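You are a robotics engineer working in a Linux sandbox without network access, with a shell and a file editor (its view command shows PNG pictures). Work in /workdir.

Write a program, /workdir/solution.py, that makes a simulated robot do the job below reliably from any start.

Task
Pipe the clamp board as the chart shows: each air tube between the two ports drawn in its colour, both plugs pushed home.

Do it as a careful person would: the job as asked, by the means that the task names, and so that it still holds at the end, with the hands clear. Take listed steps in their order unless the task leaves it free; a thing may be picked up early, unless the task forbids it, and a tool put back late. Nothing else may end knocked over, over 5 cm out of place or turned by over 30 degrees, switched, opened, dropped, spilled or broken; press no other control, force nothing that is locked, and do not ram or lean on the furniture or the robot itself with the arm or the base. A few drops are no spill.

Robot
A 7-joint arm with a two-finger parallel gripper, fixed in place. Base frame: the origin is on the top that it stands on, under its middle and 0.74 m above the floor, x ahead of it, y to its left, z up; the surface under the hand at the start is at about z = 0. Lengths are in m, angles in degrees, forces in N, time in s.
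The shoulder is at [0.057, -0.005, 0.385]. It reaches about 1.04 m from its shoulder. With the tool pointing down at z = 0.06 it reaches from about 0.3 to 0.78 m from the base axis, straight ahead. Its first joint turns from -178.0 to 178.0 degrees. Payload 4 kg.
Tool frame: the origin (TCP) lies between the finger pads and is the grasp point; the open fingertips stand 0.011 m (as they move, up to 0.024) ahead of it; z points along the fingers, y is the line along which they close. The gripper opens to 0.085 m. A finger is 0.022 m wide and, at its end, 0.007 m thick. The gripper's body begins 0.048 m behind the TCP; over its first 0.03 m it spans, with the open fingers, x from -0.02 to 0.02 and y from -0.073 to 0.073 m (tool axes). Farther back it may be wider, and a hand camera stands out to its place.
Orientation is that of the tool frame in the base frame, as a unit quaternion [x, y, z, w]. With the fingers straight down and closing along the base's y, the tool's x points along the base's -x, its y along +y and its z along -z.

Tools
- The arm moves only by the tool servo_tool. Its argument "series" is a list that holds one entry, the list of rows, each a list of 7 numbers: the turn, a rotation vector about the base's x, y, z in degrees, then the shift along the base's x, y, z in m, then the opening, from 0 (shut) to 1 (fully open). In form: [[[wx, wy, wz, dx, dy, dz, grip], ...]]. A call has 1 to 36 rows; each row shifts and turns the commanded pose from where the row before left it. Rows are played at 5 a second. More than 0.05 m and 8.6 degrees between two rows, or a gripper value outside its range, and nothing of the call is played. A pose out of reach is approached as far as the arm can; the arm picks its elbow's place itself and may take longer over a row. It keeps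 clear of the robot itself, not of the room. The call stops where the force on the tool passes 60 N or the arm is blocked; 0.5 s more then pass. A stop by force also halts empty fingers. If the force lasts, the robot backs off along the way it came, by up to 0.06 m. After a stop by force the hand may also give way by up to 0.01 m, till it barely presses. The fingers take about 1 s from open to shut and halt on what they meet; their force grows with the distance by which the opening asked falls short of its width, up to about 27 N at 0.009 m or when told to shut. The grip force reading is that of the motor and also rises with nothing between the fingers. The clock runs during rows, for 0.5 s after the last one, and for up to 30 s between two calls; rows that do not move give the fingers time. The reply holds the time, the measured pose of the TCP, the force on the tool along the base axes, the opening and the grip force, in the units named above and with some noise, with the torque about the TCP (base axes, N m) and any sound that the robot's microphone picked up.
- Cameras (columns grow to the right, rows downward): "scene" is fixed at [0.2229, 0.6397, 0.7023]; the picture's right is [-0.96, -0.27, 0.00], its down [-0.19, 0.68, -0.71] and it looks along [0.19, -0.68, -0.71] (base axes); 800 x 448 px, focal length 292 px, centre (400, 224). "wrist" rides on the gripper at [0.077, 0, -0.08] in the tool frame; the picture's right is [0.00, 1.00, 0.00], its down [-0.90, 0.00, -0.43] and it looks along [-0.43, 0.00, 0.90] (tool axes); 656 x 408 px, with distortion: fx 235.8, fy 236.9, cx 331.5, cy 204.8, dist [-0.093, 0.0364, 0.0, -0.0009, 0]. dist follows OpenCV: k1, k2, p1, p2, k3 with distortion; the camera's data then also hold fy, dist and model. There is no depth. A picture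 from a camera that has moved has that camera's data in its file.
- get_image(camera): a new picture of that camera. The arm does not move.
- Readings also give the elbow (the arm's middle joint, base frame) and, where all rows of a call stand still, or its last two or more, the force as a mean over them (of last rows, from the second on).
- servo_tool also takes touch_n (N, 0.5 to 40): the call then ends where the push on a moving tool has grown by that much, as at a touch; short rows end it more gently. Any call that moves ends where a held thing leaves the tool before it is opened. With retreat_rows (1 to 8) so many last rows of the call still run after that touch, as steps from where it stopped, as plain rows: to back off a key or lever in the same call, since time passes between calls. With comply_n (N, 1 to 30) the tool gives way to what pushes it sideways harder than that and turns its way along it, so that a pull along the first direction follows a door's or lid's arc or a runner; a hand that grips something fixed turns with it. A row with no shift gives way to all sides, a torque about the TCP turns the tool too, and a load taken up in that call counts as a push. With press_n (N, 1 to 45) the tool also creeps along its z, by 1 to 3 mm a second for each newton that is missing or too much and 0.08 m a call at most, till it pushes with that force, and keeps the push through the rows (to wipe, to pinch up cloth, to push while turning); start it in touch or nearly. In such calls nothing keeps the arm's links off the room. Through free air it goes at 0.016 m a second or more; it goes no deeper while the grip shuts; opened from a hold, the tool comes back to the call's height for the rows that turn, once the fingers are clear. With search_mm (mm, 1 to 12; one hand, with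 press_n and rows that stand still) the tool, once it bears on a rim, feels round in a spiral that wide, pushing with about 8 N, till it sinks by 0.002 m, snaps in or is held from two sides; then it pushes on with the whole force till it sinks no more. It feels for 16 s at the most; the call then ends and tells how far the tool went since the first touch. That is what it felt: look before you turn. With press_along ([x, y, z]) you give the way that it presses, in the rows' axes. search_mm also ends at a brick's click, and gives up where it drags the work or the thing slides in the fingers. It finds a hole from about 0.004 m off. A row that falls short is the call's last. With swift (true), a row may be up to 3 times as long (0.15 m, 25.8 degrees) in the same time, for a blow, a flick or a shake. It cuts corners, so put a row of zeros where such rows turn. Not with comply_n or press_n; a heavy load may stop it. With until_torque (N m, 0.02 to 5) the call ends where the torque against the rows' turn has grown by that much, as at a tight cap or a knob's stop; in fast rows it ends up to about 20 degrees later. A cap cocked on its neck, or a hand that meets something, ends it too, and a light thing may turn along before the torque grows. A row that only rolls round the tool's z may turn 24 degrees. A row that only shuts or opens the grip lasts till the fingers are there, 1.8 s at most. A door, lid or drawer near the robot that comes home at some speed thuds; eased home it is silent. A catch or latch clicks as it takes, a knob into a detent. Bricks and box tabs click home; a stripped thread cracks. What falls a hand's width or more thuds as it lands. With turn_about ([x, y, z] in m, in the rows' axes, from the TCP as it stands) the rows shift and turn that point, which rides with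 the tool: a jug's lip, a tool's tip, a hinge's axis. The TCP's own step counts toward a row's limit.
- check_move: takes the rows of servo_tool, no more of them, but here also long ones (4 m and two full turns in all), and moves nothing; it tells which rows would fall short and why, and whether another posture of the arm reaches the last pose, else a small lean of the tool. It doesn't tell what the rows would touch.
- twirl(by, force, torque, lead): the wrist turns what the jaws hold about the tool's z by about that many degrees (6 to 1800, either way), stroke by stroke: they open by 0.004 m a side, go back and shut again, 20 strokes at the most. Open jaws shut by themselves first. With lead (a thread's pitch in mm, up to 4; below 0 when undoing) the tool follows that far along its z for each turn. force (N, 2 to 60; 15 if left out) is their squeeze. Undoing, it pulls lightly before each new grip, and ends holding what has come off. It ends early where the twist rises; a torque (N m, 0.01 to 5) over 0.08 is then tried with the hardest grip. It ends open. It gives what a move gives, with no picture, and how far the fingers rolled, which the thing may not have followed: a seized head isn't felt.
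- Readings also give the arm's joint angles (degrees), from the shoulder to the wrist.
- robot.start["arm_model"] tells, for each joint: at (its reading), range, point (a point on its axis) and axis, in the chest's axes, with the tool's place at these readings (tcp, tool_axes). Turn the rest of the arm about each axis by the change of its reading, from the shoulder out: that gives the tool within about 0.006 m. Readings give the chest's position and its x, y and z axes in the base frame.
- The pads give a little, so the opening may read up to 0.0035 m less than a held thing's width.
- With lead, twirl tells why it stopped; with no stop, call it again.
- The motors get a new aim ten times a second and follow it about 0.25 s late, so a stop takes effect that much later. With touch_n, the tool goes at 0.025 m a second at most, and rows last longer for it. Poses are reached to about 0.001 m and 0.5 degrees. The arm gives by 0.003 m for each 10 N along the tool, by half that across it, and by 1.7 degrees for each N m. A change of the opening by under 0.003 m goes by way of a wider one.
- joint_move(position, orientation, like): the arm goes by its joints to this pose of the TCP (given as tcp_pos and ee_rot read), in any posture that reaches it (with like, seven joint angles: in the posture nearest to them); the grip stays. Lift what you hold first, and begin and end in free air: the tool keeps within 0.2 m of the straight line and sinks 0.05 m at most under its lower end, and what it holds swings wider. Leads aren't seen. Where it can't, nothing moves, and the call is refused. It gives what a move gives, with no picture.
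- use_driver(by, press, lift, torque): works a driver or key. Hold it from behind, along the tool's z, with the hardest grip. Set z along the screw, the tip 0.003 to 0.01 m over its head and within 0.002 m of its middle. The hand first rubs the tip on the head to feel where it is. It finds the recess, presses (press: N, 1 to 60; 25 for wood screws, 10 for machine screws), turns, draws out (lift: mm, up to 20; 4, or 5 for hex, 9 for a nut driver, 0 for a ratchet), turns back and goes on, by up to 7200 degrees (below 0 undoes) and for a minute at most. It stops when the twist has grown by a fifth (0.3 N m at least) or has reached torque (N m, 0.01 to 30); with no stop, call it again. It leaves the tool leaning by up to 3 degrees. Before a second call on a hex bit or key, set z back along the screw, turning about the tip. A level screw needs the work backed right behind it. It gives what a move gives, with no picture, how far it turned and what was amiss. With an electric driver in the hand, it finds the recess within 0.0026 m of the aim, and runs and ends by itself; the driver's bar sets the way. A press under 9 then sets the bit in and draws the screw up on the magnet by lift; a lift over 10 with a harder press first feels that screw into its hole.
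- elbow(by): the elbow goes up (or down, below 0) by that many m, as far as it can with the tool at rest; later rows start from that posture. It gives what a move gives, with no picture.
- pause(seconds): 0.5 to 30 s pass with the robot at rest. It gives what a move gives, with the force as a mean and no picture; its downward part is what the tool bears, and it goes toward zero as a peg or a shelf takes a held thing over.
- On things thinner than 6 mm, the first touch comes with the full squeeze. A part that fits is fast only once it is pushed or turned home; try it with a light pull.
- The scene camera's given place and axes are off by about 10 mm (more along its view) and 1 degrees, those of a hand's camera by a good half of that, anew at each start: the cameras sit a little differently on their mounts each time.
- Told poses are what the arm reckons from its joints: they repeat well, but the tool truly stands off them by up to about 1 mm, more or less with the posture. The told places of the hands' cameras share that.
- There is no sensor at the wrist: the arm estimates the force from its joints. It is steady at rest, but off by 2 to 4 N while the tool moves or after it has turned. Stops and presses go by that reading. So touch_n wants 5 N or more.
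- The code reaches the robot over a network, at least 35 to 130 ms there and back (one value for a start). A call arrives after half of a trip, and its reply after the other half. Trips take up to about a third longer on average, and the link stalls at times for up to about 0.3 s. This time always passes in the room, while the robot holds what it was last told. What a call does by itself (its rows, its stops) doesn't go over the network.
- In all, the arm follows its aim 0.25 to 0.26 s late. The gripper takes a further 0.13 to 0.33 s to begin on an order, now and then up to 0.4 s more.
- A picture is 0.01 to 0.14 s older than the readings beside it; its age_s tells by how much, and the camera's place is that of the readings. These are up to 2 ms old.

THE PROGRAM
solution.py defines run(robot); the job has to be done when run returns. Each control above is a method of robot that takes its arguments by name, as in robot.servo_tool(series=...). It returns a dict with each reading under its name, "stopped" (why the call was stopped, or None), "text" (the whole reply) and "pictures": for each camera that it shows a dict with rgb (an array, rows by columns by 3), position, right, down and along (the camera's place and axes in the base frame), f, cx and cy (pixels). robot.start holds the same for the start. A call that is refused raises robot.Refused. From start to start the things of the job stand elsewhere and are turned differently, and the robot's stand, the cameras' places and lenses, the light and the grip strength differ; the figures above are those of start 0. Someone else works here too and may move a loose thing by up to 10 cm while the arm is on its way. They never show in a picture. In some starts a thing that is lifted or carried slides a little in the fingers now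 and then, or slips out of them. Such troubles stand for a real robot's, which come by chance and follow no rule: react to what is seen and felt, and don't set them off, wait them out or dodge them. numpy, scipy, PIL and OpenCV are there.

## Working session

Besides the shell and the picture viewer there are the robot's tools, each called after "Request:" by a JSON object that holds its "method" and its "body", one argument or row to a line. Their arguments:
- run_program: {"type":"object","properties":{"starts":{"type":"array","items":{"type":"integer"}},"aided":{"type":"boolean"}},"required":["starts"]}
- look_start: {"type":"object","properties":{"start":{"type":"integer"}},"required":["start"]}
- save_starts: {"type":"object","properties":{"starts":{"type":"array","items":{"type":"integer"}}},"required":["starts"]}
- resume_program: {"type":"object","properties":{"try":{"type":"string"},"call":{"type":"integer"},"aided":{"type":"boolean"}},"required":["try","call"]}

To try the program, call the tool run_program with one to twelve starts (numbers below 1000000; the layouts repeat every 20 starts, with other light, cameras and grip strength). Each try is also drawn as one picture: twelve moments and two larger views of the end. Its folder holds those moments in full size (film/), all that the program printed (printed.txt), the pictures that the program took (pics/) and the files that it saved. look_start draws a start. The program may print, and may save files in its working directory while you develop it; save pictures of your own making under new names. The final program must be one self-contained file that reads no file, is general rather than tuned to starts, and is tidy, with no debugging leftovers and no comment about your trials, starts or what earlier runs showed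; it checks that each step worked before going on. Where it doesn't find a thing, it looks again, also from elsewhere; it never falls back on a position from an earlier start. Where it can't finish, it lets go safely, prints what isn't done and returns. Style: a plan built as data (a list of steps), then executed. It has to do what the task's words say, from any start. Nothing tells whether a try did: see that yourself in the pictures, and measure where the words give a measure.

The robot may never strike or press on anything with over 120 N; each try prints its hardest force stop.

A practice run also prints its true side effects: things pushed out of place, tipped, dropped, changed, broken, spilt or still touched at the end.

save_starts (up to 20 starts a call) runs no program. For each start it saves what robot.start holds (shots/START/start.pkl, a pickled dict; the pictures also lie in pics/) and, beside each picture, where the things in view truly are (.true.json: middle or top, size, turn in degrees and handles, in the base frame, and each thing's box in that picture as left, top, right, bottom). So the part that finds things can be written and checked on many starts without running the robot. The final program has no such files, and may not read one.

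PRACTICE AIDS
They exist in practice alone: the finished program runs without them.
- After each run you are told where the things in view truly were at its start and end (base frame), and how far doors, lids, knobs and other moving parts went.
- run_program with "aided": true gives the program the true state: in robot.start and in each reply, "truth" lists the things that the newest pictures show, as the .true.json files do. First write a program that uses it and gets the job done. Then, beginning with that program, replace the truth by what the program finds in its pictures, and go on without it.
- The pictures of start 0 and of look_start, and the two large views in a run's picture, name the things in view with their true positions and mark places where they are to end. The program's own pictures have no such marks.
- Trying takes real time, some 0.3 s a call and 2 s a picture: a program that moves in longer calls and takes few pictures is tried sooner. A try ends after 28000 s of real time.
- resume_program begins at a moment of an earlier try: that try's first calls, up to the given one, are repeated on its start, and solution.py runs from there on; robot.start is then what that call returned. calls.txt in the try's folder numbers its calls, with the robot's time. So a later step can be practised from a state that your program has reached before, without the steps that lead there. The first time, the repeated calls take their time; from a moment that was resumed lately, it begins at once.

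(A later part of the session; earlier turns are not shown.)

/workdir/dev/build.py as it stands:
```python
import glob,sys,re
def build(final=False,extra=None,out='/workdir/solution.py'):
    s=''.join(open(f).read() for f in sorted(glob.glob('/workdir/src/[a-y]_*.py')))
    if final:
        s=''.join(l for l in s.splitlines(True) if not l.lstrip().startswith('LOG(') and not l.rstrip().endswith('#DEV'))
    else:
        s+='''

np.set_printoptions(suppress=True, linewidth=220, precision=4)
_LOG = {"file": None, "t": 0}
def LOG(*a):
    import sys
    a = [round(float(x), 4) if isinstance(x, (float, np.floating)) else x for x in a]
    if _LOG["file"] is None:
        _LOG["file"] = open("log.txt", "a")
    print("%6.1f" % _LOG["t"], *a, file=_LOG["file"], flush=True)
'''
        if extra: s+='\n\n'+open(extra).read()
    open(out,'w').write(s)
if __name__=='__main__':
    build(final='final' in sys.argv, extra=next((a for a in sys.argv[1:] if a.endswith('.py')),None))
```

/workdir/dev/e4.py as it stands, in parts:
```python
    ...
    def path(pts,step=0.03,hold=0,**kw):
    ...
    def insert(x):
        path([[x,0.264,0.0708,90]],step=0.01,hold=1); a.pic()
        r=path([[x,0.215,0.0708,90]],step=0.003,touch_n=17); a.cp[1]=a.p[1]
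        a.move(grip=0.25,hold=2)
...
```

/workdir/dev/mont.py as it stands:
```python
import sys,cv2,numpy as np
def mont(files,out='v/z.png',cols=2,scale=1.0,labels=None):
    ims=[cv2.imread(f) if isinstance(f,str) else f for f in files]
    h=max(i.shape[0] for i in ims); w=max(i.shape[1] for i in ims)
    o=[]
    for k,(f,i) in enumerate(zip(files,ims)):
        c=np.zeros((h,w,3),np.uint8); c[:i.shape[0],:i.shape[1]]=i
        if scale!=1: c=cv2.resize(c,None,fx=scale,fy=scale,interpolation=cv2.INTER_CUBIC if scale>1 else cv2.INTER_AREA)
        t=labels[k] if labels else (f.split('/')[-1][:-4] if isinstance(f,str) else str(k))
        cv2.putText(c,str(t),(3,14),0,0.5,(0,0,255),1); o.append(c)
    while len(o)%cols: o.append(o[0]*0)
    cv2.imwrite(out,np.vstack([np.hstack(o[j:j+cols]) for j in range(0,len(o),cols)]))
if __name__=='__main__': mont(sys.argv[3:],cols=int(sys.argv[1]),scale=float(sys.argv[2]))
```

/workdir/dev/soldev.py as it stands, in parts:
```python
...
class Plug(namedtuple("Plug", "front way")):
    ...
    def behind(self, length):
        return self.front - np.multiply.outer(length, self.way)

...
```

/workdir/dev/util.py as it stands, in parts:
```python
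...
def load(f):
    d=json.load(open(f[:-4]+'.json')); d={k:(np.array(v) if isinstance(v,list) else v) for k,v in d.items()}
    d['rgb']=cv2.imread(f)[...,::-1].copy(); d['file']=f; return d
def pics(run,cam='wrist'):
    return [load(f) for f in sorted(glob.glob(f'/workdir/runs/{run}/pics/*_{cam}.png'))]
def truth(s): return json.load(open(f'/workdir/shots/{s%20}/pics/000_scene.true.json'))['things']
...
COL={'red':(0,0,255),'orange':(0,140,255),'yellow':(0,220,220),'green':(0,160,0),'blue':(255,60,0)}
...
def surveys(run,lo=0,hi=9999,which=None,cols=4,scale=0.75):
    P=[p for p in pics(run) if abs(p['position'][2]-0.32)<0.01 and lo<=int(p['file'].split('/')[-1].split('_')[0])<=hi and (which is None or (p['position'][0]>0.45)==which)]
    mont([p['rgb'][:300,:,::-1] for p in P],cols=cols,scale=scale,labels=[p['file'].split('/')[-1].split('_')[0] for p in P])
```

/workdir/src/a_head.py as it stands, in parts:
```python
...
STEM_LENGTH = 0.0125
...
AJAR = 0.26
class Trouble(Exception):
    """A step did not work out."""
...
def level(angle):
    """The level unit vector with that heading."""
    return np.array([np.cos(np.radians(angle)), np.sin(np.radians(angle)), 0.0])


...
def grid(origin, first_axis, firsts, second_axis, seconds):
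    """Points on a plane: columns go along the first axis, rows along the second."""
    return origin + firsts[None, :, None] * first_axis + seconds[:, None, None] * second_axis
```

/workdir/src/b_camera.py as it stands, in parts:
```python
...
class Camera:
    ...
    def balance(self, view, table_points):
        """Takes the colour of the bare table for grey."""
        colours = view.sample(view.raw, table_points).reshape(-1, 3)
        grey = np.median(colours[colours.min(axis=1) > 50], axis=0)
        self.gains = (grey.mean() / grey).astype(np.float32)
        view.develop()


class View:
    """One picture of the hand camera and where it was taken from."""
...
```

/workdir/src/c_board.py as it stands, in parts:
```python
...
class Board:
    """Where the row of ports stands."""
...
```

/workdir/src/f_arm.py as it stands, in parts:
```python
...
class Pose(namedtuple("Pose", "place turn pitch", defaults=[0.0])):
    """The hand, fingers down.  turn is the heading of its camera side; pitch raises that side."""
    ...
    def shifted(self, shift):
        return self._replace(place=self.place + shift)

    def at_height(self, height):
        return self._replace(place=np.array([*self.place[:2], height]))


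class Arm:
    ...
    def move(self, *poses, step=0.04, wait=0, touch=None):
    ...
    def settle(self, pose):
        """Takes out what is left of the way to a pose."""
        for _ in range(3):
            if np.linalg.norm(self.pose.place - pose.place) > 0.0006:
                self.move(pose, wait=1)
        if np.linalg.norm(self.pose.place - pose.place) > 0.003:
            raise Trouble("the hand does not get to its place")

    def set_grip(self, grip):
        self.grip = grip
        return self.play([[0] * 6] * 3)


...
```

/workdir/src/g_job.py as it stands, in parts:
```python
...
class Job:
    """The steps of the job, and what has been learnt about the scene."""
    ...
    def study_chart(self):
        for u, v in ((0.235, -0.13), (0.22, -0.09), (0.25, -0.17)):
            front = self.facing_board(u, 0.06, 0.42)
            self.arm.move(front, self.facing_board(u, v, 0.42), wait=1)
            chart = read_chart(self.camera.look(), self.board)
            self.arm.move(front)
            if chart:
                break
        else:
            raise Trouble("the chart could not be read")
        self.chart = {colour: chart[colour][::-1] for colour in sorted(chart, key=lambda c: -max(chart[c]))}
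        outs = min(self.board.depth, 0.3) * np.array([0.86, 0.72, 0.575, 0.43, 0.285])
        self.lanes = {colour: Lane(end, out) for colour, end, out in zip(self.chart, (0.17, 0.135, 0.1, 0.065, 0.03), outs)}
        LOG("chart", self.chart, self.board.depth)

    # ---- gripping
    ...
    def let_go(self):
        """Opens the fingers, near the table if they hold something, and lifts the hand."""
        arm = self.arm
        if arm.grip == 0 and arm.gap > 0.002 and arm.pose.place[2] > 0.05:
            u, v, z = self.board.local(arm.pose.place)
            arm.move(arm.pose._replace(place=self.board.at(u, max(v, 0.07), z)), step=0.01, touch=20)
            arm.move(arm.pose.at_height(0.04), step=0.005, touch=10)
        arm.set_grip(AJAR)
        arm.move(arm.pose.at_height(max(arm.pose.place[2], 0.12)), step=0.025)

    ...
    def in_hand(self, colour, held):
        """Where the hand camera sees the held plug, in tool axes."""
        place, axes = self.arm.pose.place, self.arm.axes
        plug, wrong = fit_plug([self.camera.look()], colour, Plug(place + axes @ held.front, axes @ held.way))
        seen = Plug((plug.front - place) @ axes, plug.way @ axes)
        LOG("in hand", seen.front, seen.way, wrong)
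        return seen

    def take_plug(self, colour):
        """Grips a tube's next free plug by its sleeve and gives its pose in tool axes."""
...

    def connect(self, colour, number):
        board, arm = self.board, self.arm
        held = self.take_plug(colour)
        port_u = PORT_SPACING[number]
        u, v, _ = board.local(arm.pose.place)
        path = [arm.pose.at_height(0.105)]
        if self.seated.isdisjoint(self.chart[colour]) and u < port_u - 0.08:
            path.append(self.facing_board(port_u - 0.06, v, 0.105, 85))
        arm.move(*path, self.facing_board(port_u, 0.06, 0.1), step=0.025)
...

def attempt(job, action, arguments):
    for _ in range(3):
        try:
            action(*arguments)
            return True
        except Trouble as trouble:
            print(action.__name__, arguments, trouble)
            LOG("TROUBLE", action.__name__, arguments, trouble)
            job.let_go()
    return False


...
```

View /workdir/v/z.png

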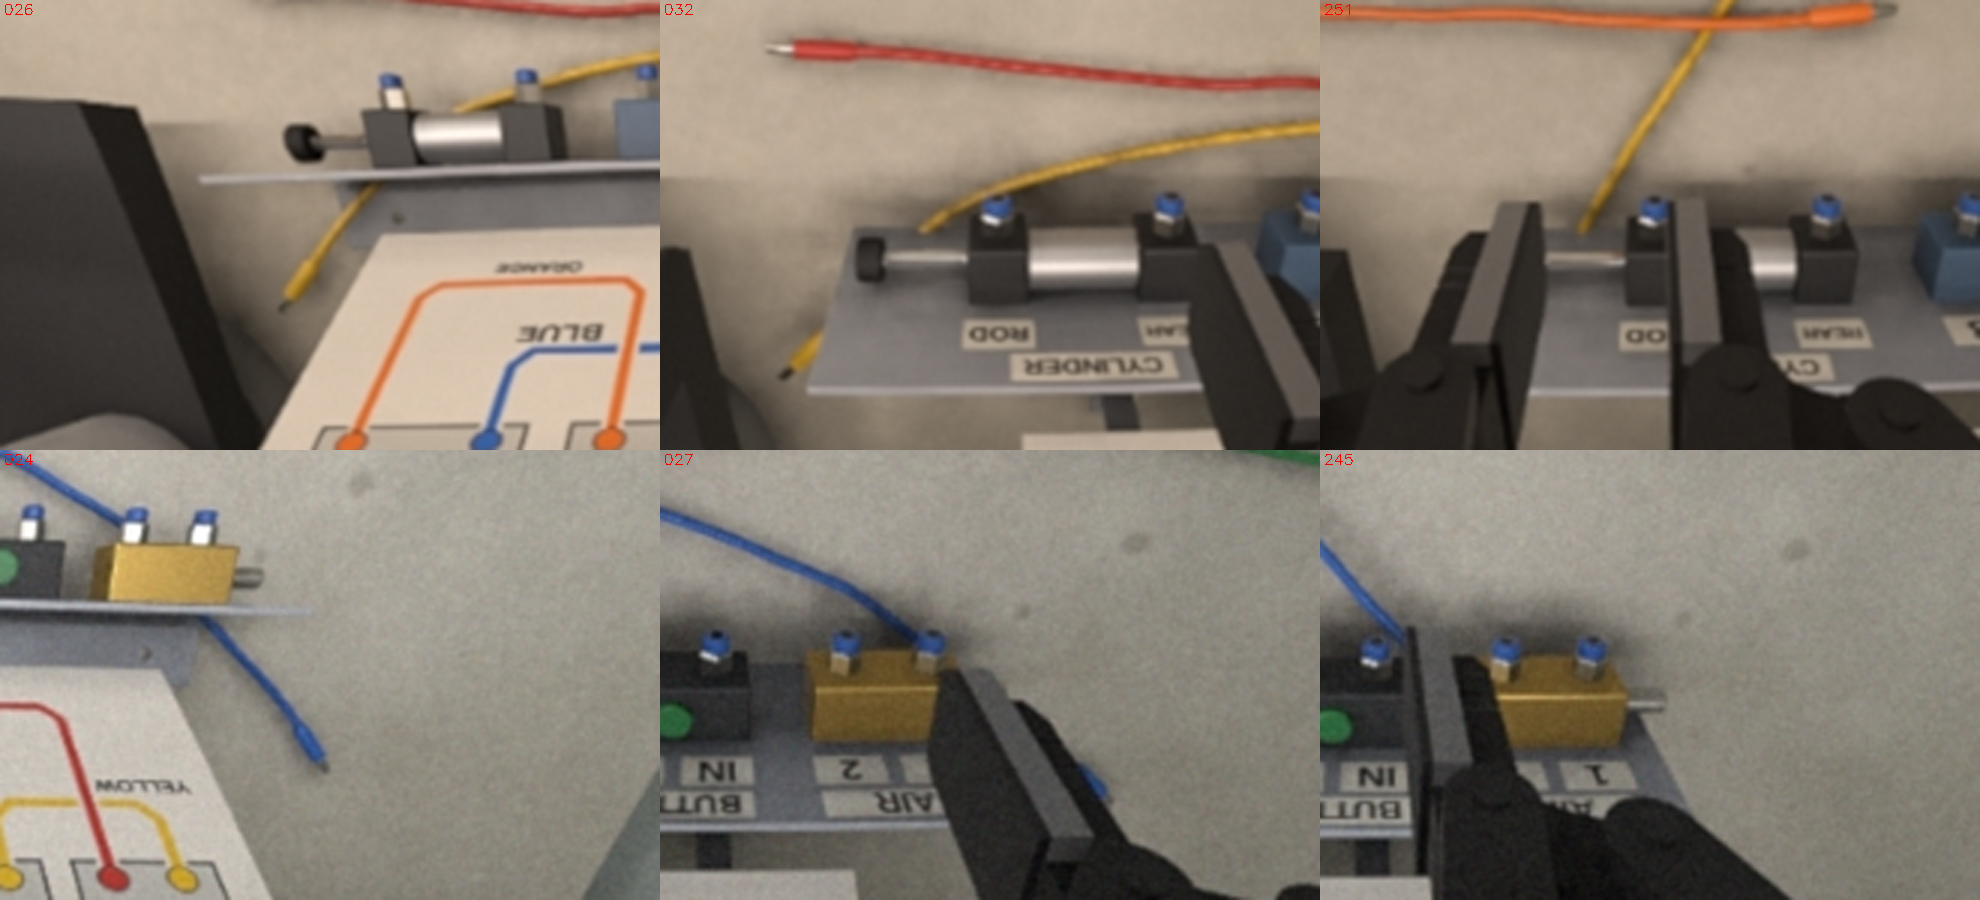

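```bash
cd /workdir && cat > dev/restore.py <<'EOF'
def restore(robot, run, seated=()):
    import re
    L = open(f"/workdir/runs/{run}/log.txt").read()
    g = np.array(re.search(r"calibrate.*\[(.*)\]", L).group(1).split(), float)
    job = Job(robot)
    job.camera.mount = g[:6]
    job.board = Board(g[6:9], np.degrees(g[9])); job.board.depth = 0.26
    import glob, json
    f = sorted(glob.glob(f"/workdir/runs/{run}/pics/*_wrist.png"))[1]
    d = json.load(open(f[:-4] + ".json")); d["rgb"] = cv2.imread(f)[..., ::-1]
    steps = np.arange(-0.15, 0.15, 0.005)
    job.camera.balance(View(d, job.camera), grid(np.array([.44, .32, 0]), level(0), steps, level(90), steps))
    job.use_chart({'yellow': [7, 9], 'red': [4, 8], 'green': [5, 6], 'blue': [1, 3], 'orange': [0, 2]})
    job.seated = set(seated)
    job.arm.grip = 0.0 if job.arm.gap < 0.012 else AJAR
    return job


def tru(job, colour):
    T = job.arm.robot.get_image(camera="scene")["truth"]
    T = T["things"] if isinstance(T, dict) else T
    return sorted(t["centre"] for t in T if t["name"] == colour + " tube plug")
EOF
python3 - <<'EOF'
s=open('src/g_job.py').read()
s=s.replace('''            raise Trouble("the chart could not be read")
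        self.chart =''','''            raise Trouble("the chart could not be read")
        self.use_chart(chart)

    def use_chart(self, chart):
        """Orders tubes and ports from the board's far end; the first tube gets the outermost lane."""
        self.chart =''')
a=s.index("    def connect("); b=s.index("def attempt(")
s=s[:a]+'''    def push_in(self, colour, number, held):
        board, arm = self.board, self.arm

        def at_depth(depth):
            pose = Pose(board.ports[number] - depth * board.out, board.angle + 90)
            return pose.shifted(-pose.axes @ held.behind(-STEM_LENGTH))

        def depth():
            return (at_depth(0).place - arm.pose.place) @ board.out

        arm.move(at_depth(-0.006), step=0.015, wait=1)
        arm.settle(at_depth(-0.006))
        self.in_hand(colour, held)
        arm.move(at_depth(0.008), step=0.003, touch=15)
        LOG("depth", depth())
        if depth() < 0.003:
            arm.move(at_depth(-0.02), step=0.005)
            raise Trouble("the plug missed the bore")
        reply = arm.move(arm.pose.shifted(-0.024 * board.out), step=0.003, touch=17)
        LOG("depth", depth(), reply.get("heard"))
        if depth() < STEM_LENGTH - 0.002:
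            raise Trouble("the plug did not go home")
        self.seated.add(number)
        if not reply["stopped"]:
            arm.move(arm.pose.shifted(0.014 * board.out), step=0.005)
        arm.set_grip(AJAR)
        self.let_go()


'''+s[b:]
s=s.replace("""        arm.set_grip(AJAR)
        arm.move(arm.pose.at_height(max""","""        if arm.grip < AJAR:
            arm.set_grip(AJAR)
        arm.move(arm.pose.at_height(max""")
open('src/g_job.py','w').write(s)
s=open('dev/build.py').read()
s=s.replace("if extra: s+='\\n\\n'+open(extra).read()","if extra: s+='\\n\\n'+open('/workdir/dev/restore.py').read()+'\\n\\n'+open(extra).read()")
open('dev/build.py','w').write(s)
EOF
cat > dev/x2.py <<'EOF'
def run(robot):
    job = restore(robot, "009_start5"); arm = job.arm
    P = lambda x, y, z, t, p=0: Pose(np.array([x, y, z]), t, p)
    held = job.take_plug("yellow")
    def show(tag): print(tag, tru(job, "yellow")[0])
    arm.move(arm.pose.at_height(0.07), P(0.52, 0.38, 0.07, 165), P(0.69, 0.33, 0.07, 165), step=0.025); show("drag")
    for k in range(1, 6):
        arm.move(P(0.69 + 0.04 * k / 5, 0.33 - 0.06 * k / 5, 0.07, 165 - 15 * k)); show(f" step {k}")
    for t in (80, 70):
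        arm.move(P(0.73, 0.27, 0.07, t)); show(f" over {t}")
    def reset(z, y=0.33, t=165):
        arm.move(P(0.69, 0.33, 0.15, 170), P(0.6, 0.33, 0.3, 180), P(0.6, 0.36, 0.3, 175), P(0.69, y, z, t), step=0.025); show("reset")
    reset(0.07); arm.move(P(0.73, 0.27, 0.07, 90), step=0.025); show("fast z.07")
    reset(0.10); arm.move(P(0.73, 0.27, 0.10, 90), step=0.004); show("slow z.10")
    reset(0.04); arm.move(P(0.73, 0.27, 0.04, 90), step=0.004); show("slow z.04"); arm.move(P(0.73, 0.27, 0.07, 90), step=0.01); show("  up")
    reset(0.07); arm.move(P(0.73, 0.27, 0.07, 90), step=0.004); show("slow z.07")
    robot.pause(seconds=20); show("20 s later")
EOF
python3 dev/build.py dev/x2.py; tail -2 runs/009_start5/calls.txt | cut -c1-100
```

```text
160 290.6 s servo_tool
161 290.7 s get_image
```

Request:
{"method": "resume_program", "body": {
  "try": "009_start5",
  "call": 160,
  "aided": true
}}

```text
start 5: the program ran to its end; ended at 389 s after 53 calls; force stops 0; side effects: clamp yellow tube a is still touched; picture: runs/010_start5/film.png
truly, at the start (base frame, m): green air tube middle [0.743, 0.415, 0.004]; green tube plug middle [0.928, 0.394, 0.005], turned -93.0 degrees; green tube plug middle [0.558, 0.445, 0.005], turned 77.0 degrees; red air tube middle [0.141, 0.328, 0.004]; red tube plug middle [0.325, 0.295, 0.005], turned -97.0 degrees; red tube plug middle [-0.041, 0.369, 0.005], turned 72.0 degrees; orange air tube middle [0.627, 0.256, 0.004]; orange tube plug middle [0.814, 0.264, 0.005], turned -83.0 degrees; orange tube plug middle [0.44, 0.256, 0.005], turned 86.0 degrees; yellow air tube middle [0.296, 0.366, 0.004]; yellow tube plug middle [0.482, 0.388, 0.005], turned -79.0 degrees; yellow tube plug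 middle [0.11, 0.351, 0.005], turned 91.0 degrees; blue air tube middle [0.625, 0.299, 0.004]; blue tube plug middle [0.812, 0.291, 0.005], turned -90.0 degrees; blue tube plug middle [0.439, 0.316, 0.005], turned 83.0 degrees
truly, at the end (base frame, m): green air tube middle [0.162, 0.379, 0.004]; green tube plug middle [0.349, 0.379, 0.005], turned 94.0 degrees; green tube plug middle [-0.025, 0.384, 0.005], turned -95.0 degrees; red air tube middle [0.201, 0.414, 0.004]; red tube plug middle [0.388, 0.396, 0.005], turned 85.0 degrees; red tube plug middle [0.015, 0.424, 0.005], turned -96.0 degrees; orange air tube middle [0.144, 0.303, 0.004]; orange tube plug middle [0.331, 0.299, 0.005], turned -95.0 degrees; orange tube plug middle [-0.043, 0.298, 0.005], turned 95.0 degrees; yellow air tube middle [0.641, 0.409, 0.025]; yellow tube plug middle [0.732, 0.26, 0.05], turned -174.0 degrees; blue air tube middle [0.132, 0.343, 0.004]; blue tube plug middle [0.32, 0.347, 0.006], turned 162.0 degrees; blue tube plug middle [-0.055, 0.349, 0.006], turned -166.0 degrees
drag [0.339, 0.421, 0.009]
 step 1 [0.354, 0.427, 0.006]
 step 2 [0.374, 0.432, 0.005]
 step 3 [0.396, 0.434, 0.005]
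 step 4 [0.424, 0.439, 0.005]
 step 5 [0.46, 0.449, 0.005]
 over 80 [0.474, 0.456, 0.005]
 over 70 [0.494, 0.463, 0.005]
reset [0.338, 0.413, 0.005]
fast z.07 [0.458, 0.439, 0.005]
reset [0.36, 0.456, 0.005]
slow z.10 [0.47, 0.458, 0.005]
reset [0.354, 0.467, 0.005]
slow z.04 [0.455, 0.456, 0.005]
  up [0.464, 0.459, 0.005]
reset [0.698, 0.327, 0.051]
slow z.07 [0.732, 0.26, 0.05]
20 s later [0.732, 0.26, 0.05]
```

```bash
cd /workdir && grep -h "snap 17" runs/008_start*/log.txt | cut -c1-130; for s in 1 5 9; do grep -B1 "depth 0.00\|depth -0" runs/008_start$s/log.txt | grep " at " | cut -c1-100 | head -4; done; python3 - <<'EOF'
import re,glob,numpy as np
w=[]
for f in glob.glob('/workdir/runs/009*/log.txt'):
    for l in open(f):
        m=re.search(r'at \[(.*?)\].*elbow \[(.*?)\] J7 (.*)',l)
        if m:
            p=np.array(m[1].split(),float); e=np.array(m[2].split(','),float)
            t=np.linspace(0,1,20)[:,None]; L=np.vstack([p[:2]+(e[:2]-p[:2])*t,[0.057,0]+(e[:2]-[0.057,0])*t])
            w.append((np.linalg.norm(L-[-0.058,0.183],axis=1).min().round(3),f[14:25],p.tolist(),e.tolist(),float(m[3])))
w.sort(); print(*w[:60:10],sep='\n'); print(min(x[4] for x in w),max(x[4] for x in w))
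EOF
python3 -c "
import sys; sys.path.insert(0,'dev')
from util import *
P=[p for p in pics('008_start1') if 165<int(p['file'][-13:-10])<192 or 280<int(p['file'][-13:-10])<303]+[p for p in pics('008_start5') if 498<int(p['file'][-13:-10])<560 and p['position'][2]<0.21]
mont([p['rgb'][130:370,200:460,::-1] for p in P],cols=6,scale=1.2,labels=[p['file'][-13:-10] for p in P])"
```

```text
 220.9       at [0.7295 0.2459 0.0698] 90.8 2.0 F [4.6, 18.5, -5.9] gap 0.01  snap 17
 253.3       at [0.63   0.2464 0.0703] 90.1 1.0 F [0.6, 2.0, -0.9] gap 0.0095 stopped in row 8: the force on the tool changed by a
 286.5       at [0.6892 0.2465 0.0701] 90.8 1.9 F [2.9, 18.2, -6.1] gap 0.0095  snap 17
 318.9       at [0.4899 0.2467 0.0697] 90.2 0.6 F [1.4, 1.3, -2.2] gap 0.01 stopped in row 8: the force on the tool changed by as 
 352.9       at [0.5894 0.2467 0.0695] 90.8 1.5 F [0.1, 0.8, -0.5] gap 0.0095 stopped in row 8: the force on the tool changed by a
 433.8       at [0.5299 0.2466 0.0711] 90.1 1.1 F [1.2, 1.9, -1.6] gap 0.01 stopped in row 8: the force on the tool changed by as 
 257.5       at [0.7286 0.2478 0.0695] 90.9 1.3 F [0.8, 1.0, -3.1] gap 0.0096 stopped in row 9: the force on the tool changed by a
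 365.4       at [0.6888 0.2468 0.0699] 90.6 1.7 F [-0.1, 2.4, -0.5] gap 0.0099 stopped in row 9: the force on the tool changed by 
 399.8       at [0.489  0.2468 0.0701] 90.5 0.6 F [-1.3, 2.1, 2.6] gap 0.0099 stopped in row 9: the force on the tool changed by a
 686.9       at [0.3391 0.2464 0.0696] 90.2 0.8 F [1.1, 1.0, 0.9] gap 0.0096 stopped in row 9: the force on the tool changed by as
 227.3       at [0.7295 0.2457 0.0706] 90.9 1.5 F [0.7, 1.6, -0.7] gap 0.01 stopped in row 9: the force on the tool changed by as 
 321.1       at [0.6295 0.2474 0.0704] 90.6 1.4 F [-0.1, 0.5, -0.7] gap 0.0097 stopped in row 9: the force on the tool changed by 
 353.9       at [0.6894 0.2472 0.0698] 91.1 1.9 F [6.1, 19.3, -4.2] gap 0.0097  snap 17
 387.9       at [0.4896 0.2471 0.0699] 90.6 0.9 F [1.2, 0.5, 0.3] gap 0.0097 stopped in row 9: the force on the tool changed by as
 422.6       at [0.5899 0.2461 0.07  ] 90.2 1.0 F [1.6, 2.1, -0.2] gap 0.0097 stopped in row 9: the force on the tool changed by a
 643.9       at [0.4097 0.2465 0.07  ] 90.2 0.9 F [-1.5, 1.1, -0.5] gap 0.0097 stopped in row 9: the force on the tool changed by 
 218.8       at [0.7299 0.2557 0.0689] 90.0 0.6 F [3.7, 3.6, -0.8] gap 0.01   15
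 250.9       at [0.6301 0.2551 0.0703] 90.0 0.5 F [-0.6, 4.7, 0.4] gap 0.0095   15
 284.4       at [0.6896 0.2561 0.0697] 90.3 0.6 F [2.1, 5.6, -2.6] gap 0.0095   15
 316.7       at [0.4899 0.2545 0.0694] 90.0 0.1 F [-0.1, 3.1, -3.0] gap 0.01   15
 254.9       at [0.7292 0.2554 0.0691] 90.4 0.0 F [3.4, 2.5, 1.0] gap 0.0096   15
 362.7       at [0.6891 0.2572 0.0694] 90.3 0.6 F [2.6, 2.0, -2.0] gap 0.0096   15
 397.3       at [0.4889 0.254  0.0701] 90.3 0.2 F [-0.8, 3.7, 1.1] gap 0.0099   15
 649.1       at [0.3392 0.2608 0.0746] 90.4 0.6 F [0.3, 2.2, -2.1] gap 0.0096 stopped in row 5: the 
 224.7       at [0.7296 0.2554 0.0702] 90.2 0.3 F [0.1, 5.6, -2.5] gap 0.01   15
 318.6       at [0.63   0.2547 0.0699] 89.8 0.1 F [1.5, 4.5, -1.0] gap 0.0097   15
 351.5       at [0.6892 0.2569 0.0694] 90.5 0.8 F [1.8, 5.0, -3.4] gap 0.0097   15
 385.5       at [0.4901 0.2547 0.0697] 90.0 0.3 F [1.1, 3.8, -1.7] gap 0.0097   15
(np.float64(0.037), '009_start9/', [-0.0799, 0.3027, 0.0251], [-0.068, 0.3019, 0.6489], -140.1)
(np.float64(0.046), '009_start15', [-0.0897, 0.3165, 0.0366], [-0.0521, 0.3, 0.6581], -146.5)
(np.float64(0.069), '009_start15', [-0.026, 0.3032, 0.0359], [-0.0181, 0.3089, 0.6601], -157.4)
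(np.float64(0.082), '009_start9/', [0.0011, 0.305, 0.0245], [0.0011, 0.3229, 0.6479], -122.4)
(np.float64(0.106), '009_start5/', [0.1296, 0.341, 0.121], [0.045, 0.2539, 0.7198], -39.6)
(np.float64(0.113), '009_start5/', [0.1644, 0.3779, 0.1204], [0.054, 0.2731, 0.7049], -41.4)
-157.6 141.9
```

View /workdir/v/z.png

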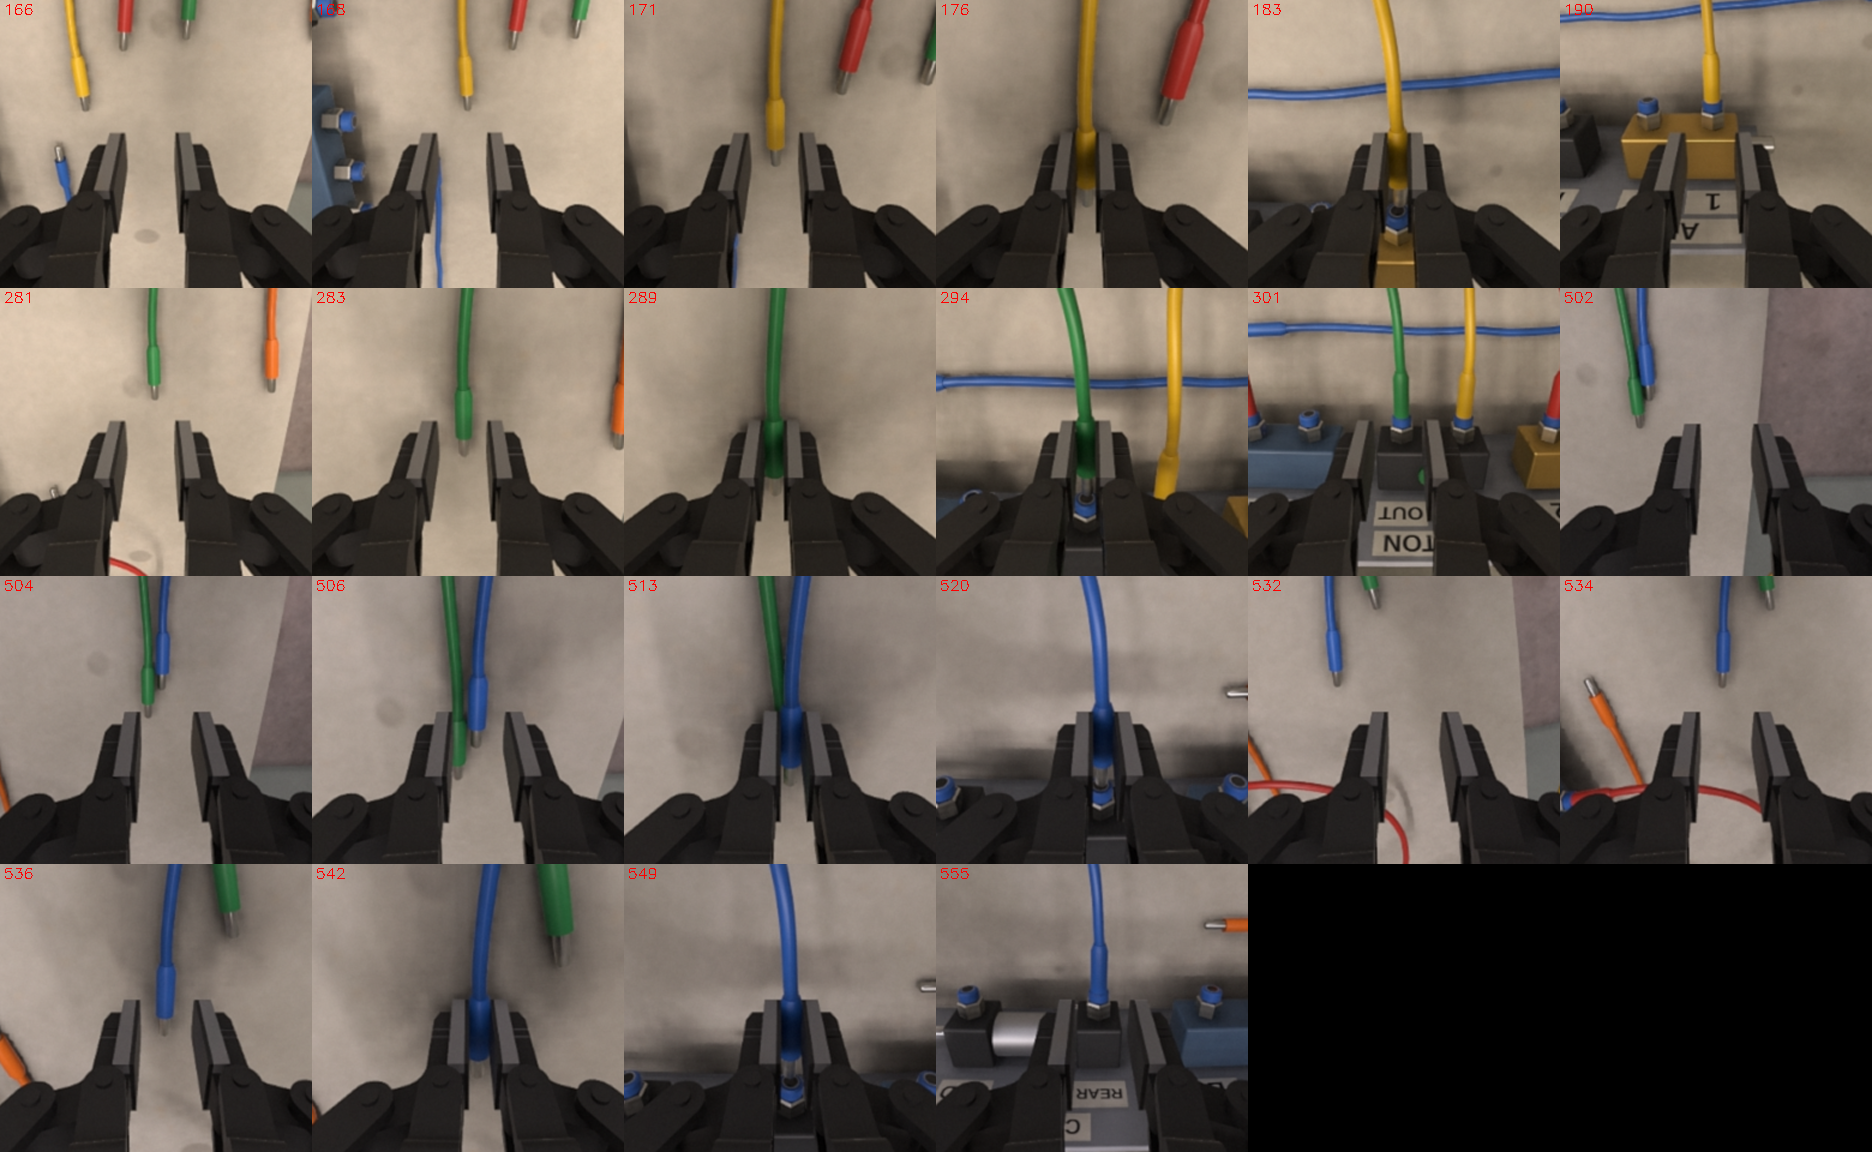

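```bash
cd /workdir && for s in 9 5; do grep " move \| rake \|option orange" runs/009_start$s/log.txt | sed 's/np.float64//g; s/000000[0-9]*//g' | cut -c1-130 | tail -n 17; done; python3 -c "
import sys; sys.path.insert(0,'dev')
from util import *
surveys('009_start9',which=0,cols=4,scale=.7)"
```

```text
 145.6 move yellow held 0.2 from -0.0232 0.2227 to -0.024 Lane(end=(0.17), out=(0.2236))
 158.5    option orange len 0.4 [0.1815 0.2101 0.3804 0.2023 0.579  0.2134] cost 7.701 42 ['blue']
 167.5 move green held 0.2 from -0.0955 0.1441 to -0.094 Lane(end=(0.1), out=(0.1495))
 180.6    option orange len 0.4 [0.18   0.2101 0.3789 0.2019 0.5775 0.2141] cost -0.1482 44 []
 189.3 move orange held 0.176 from 0.3551 0.2023 to -0.18 Lane(end=(0.03), out=(0.0741))
 219.8 move blue held 0.2 from -0.16 0.1077 to -0.129 Lane(end=(0.065), out=(0.1118))
 233.3    option orange len 0.58 [-0.4345 -0.0503 -0.2481  0.074   0.0393  0.0594] cost 0.8518 50 []
 245.7 move orange held 0.2 from -0.3404 0.0724 to -0.164 Lane(end=(0.03), out=(0.0741))
 260.0    option orange len 0.396 [-0.0916  0.075   0.1085  0.0587  0.3045  0.0444] cost 1.8518 16 []
 268.7 move blue held 0.2 from -0.1305 0.1159 to -0.129 Lane(end=(0.065), out=(0.1118))
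 281.6    option orange len 0.4 [-0.0929  0.0749  0.1065  0.0591  0.306   0.0458] cost 1.8518 16 []
 293.3 move orange held 0.064 from -0.029 0.072 to -0.18 Lane(end=(0.03), out=(0.0741))
 306.1    option orange len 0.396 [-0.246   0.0735 -0.0454  0.0698  0.1501  0.0483] cost 2.8518 50 []
 314.8 move orange held 0.2 from -0.0456 0.0682 to -0.164 Lane(end=(0.03), out=(0.0741))
 328.4    option orange len 0.492 [-0.4279  0.127  -0.2117  0.0759  0.0315  0.0696] cost 3.8518 50 []
 337.5 move orange held 0.2 from -0.2594 0.0746 to -0.164 Lane(end=(0.03), out=(0.0741))
 350.6    option orange len 0.4 [-0.2701  0.0598 -0.0727  0.0839  0.126   0.0801] cost 4.8518 44 []
 113.5    option orange len 0.396 [0.1694 0.0236 0.3697 0.0224 0.5656 0.0335] cost -0.1471 None []
 125.9 move blue held 0.12 from 0.2883 0.0724 to -0.18 Lane(end=(0.065), out=(0.11094))
 141.3    option orange len 0.396 [0.1694 0.0243 0.3697 0.0228 0.5656 0.034 ] cost -0.1471 None []
 152.3 move green held 0.2 from -0.045 0.1482 to -0.094 Lane(end=(0.1), out=(0.14835))
 165.4    option orange len 0.396 [0.1694 0.024  0.3697 0.0225 0.5656 0.0334] cost -0.1471 None []
 174.1 move blue held 0.2 from -0.1061 0.1109 to -0.129 Lane(end=(0.065), out=(0.11094))
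 187.7    option orange len 0.396 [0.1693 0.0247 0.3697 0.0225 0.5656 0.0334] cost -0.1471 None []
 187.7 rake orange Pose(place=array([0.6209, 0.2493, 0.0274]), turn=(90.12961322933678), pitch=-35)
 202.8    option orange len 0.4 [0.1665 0.0452 0.3651 0.0577 0.564  0.0546] cost 0.8529 None []
 202.8 rake orange Pose(place=array([0.6242, 0.2745, 0.0274]), turn=(90.12961322933678), pitch=-15)
 218.0    option orange len 0.4 [0.1734 0.0497 0.3657 0.0995 0.5598 0.0567] cost 1.8529 50 []
 226.6 move orange held 0.2 from 0.366 0.0988 to -0.164 Lane(end=(0.03), out=(0.07353))
 244.8    option orange len 0.516 [-0.4263  0.1512 -0.2255  0.0745  0.0301  0.0797] cost 2.8529 50 []
 255.3 move orange held 0.2 from -0.2852 0.0736 to -0.164 Lane(end=(0.03), out=(0.07353))
 269.5    option orange len 0.4 [-0.2431  0.0603 -0.0457  0.0878  0.153   0.0999] cost 3.8529 34 []
 278.2 move orange held 0.136 from -0.1087 0.0803 to -0.18 Lane(end=(0.03), out=(0.07353))
 290.6    option orange len 0.4 [-0.3166  0.0657 -0.1178  0.0731  0.0811  0.0673] cost 4.8529 50 []
```

View /workdir/v/z.png

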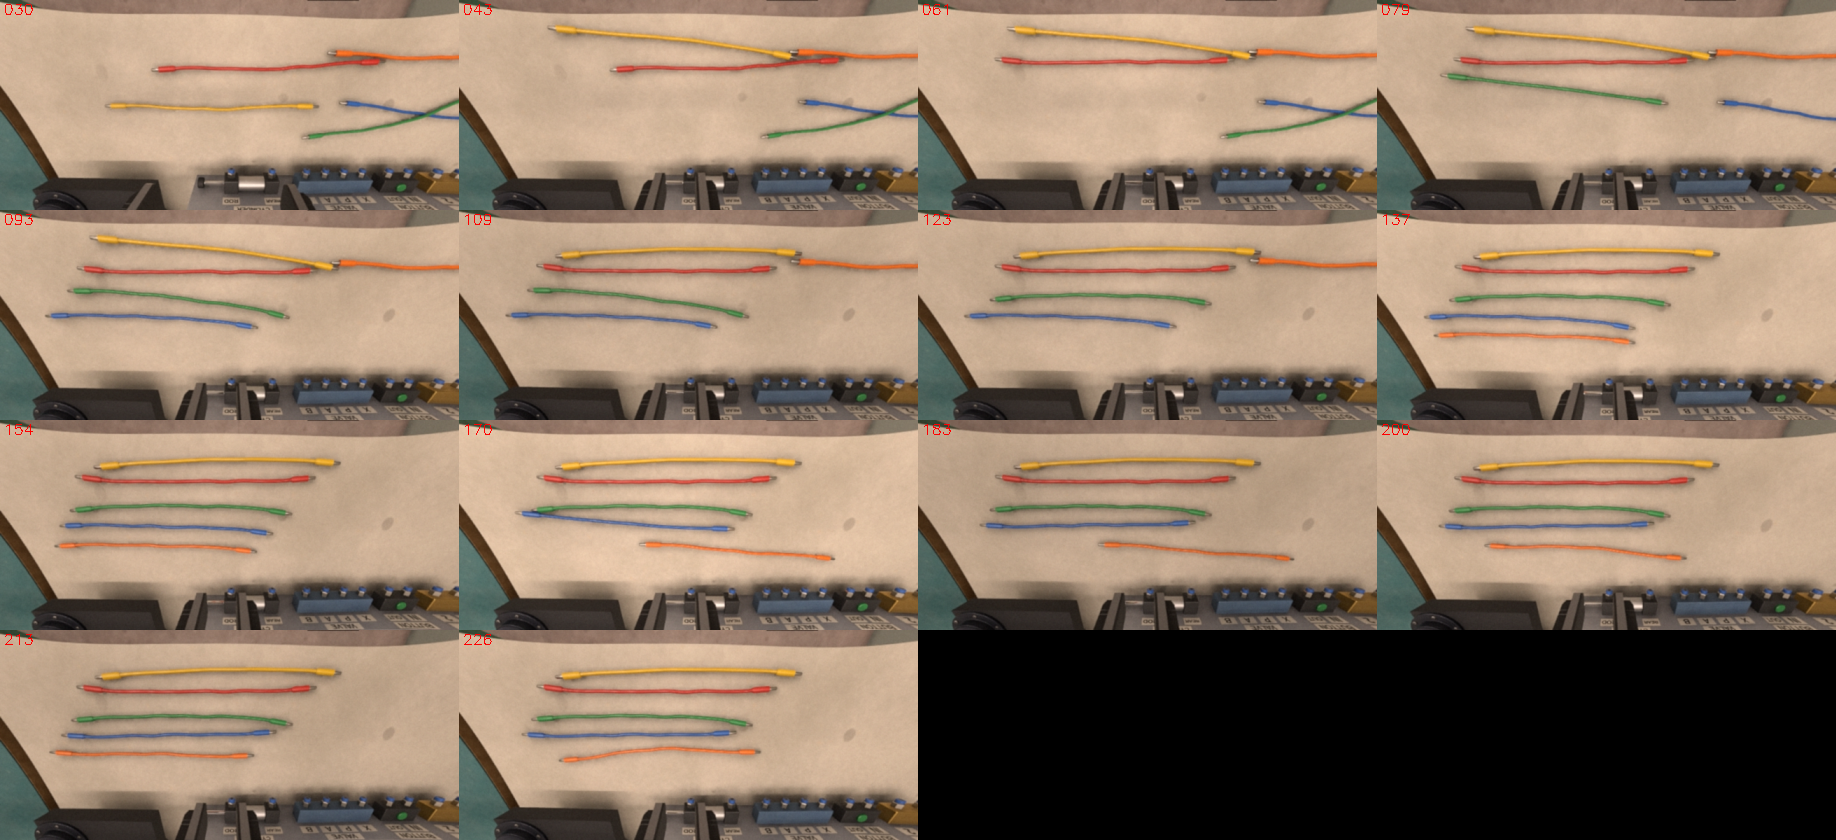

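```bash
cd /workdir && grep -A8 " rake " runs/009_start5/log.txt | grep " at " | cut -c1-100; python3 -c "
import sys; sys.path.insert(0,'dev')
from util import *
im=np.full((5*215,4*500,3),255,'u1')
for s in range(20):
    ox,oy=s%4*500,s//4*215
    f=lambda p:(int(ox+60+p[0]*420),int(oy+240-p[1]*460))
    cv2.rectangle(im,f((-.12,.492)),f((1.03,.07)),(180,180,180)); cv2.line(im,f((.175,.178)),f((.78,.178)),(0,0,0),2); cv2.rectangle(im,f((-.1,.22)),f((.12,.08)),(0,0,0))
    for x in (.26,.34,.41,.45,.49,.53,.59,.63,.69,.73): cv2.line(im,f((x,.18)),f((x,.23)),(90,90,90),3)
    cv2.polylines(im,[np.array([f((.06+.705*np.cos(a),.705*np.sin(a))) for a in np.linspace(.15,.77,20)])],False,(200,200,200))
    cv2.putText(im,str(s),(ox+15,oy+35),0,.7,(0,0,0),2)
    T=truth(s)
    for c in COL:
        pl=[t['centre'] for t in T if t['name']==c+' tube plug']; m=[t for t in T if t['name']==c+' air tube']
        if m and 'corners' in m[0]: pl=[m[0]['corners'][0],m[0]['corners'][-1]] if len(pl)<2 else pl
        if len(pl)==2: cv2.polylines(im,[np.array([f(p) for p in [pl[0]]+[x['centre'] for x in m]+[pl[1]]])],False,COL[c],2)
cv2.imwrite('v/z.png',im)"
```

```text
 190.0       at [0.6195 0.308  0.1154] 90.1 -33.4 F [-2.5, 2.5, 0.9] gap 0.0    elbow [0.382, 0.2709
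 192.2       at [0.6208 0.2562 0.0375] 90.3 -35.0 F [0.0, 2.7, 1.4] gap 0.0    elbow [0.3741, 0.2789
 193.6       at [0.6213 0.2488 0.0273] 90.3 -35.0 F [-2.1, -2.7, 0.0] gap 0.0   12 elbow [0.375, 0.2
 196.3       at [0.6199 0.2902 0.0282] 90.2 -34.9 F [1.4, 0.3, 2.2] gap 0.0   20 elbow [0.382, 0.264
 197.9       at [0.6194 0.2907 0.1194] 90.3 -34.8 F [0.0, 2.8, -1.5] gap 0.0    elbow [0.3719, 0.28,
 199.8       at [0.6193 0.3307 0.2416] 90.3 0.1 F [1.4, 1.6, 1.3] gap 0.0221    elbow [0.3479, 0.190
 202.8       at [0.2486 0.3305 0.2398] 89.9 0.0 F [0.6, 1.2, 1.7] gap 0.0221    elbow [0.127, 0.1459
 206.1       at [0.6252 0.3004 0.124 ] 89.9 -15.2 F [0.7, 0.5, -0.7] gap 0.0    elbow [0.3711, 0.24,
 208.1       at [0.6237 0.2778 0.0388] 90.2 -15.0 F [0.3, 1.7, 1.2] gap 0.0    elbow [0.3821, 0.2429
 209.2       at [0.6243 0.275  0.0275] 90.2 -15.0 F [1.0, 0.4, -1.9] gap 0.0   12 elbow [0.3851, 0.2
 211.8       at [0.6246 0.3229 0.0283] 90.2 -15.0 F [-2.6, -1.1, 2.6] gap 0.0   20 elbow [0.3812, 0.
 213.4       at [0.6245 0.323  0.1203] 90.2 -15.0 F [-1.9, -0.1, -0.3] gap 0.0    elbow [0.3699, 0.2
 215.0       at [0.6188 0.3302 0.2416] 90.3 -0.1 F [0.7, 0.4, 1.8] gap 0.0221    elbow [0.349, 0.188
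 218.0       at [0.2487 0.3301 0.2398] 89.8 0.4 F [1.3, -0.4, 1.3] gap 0.0221    elbow [0.128, 0.143
```

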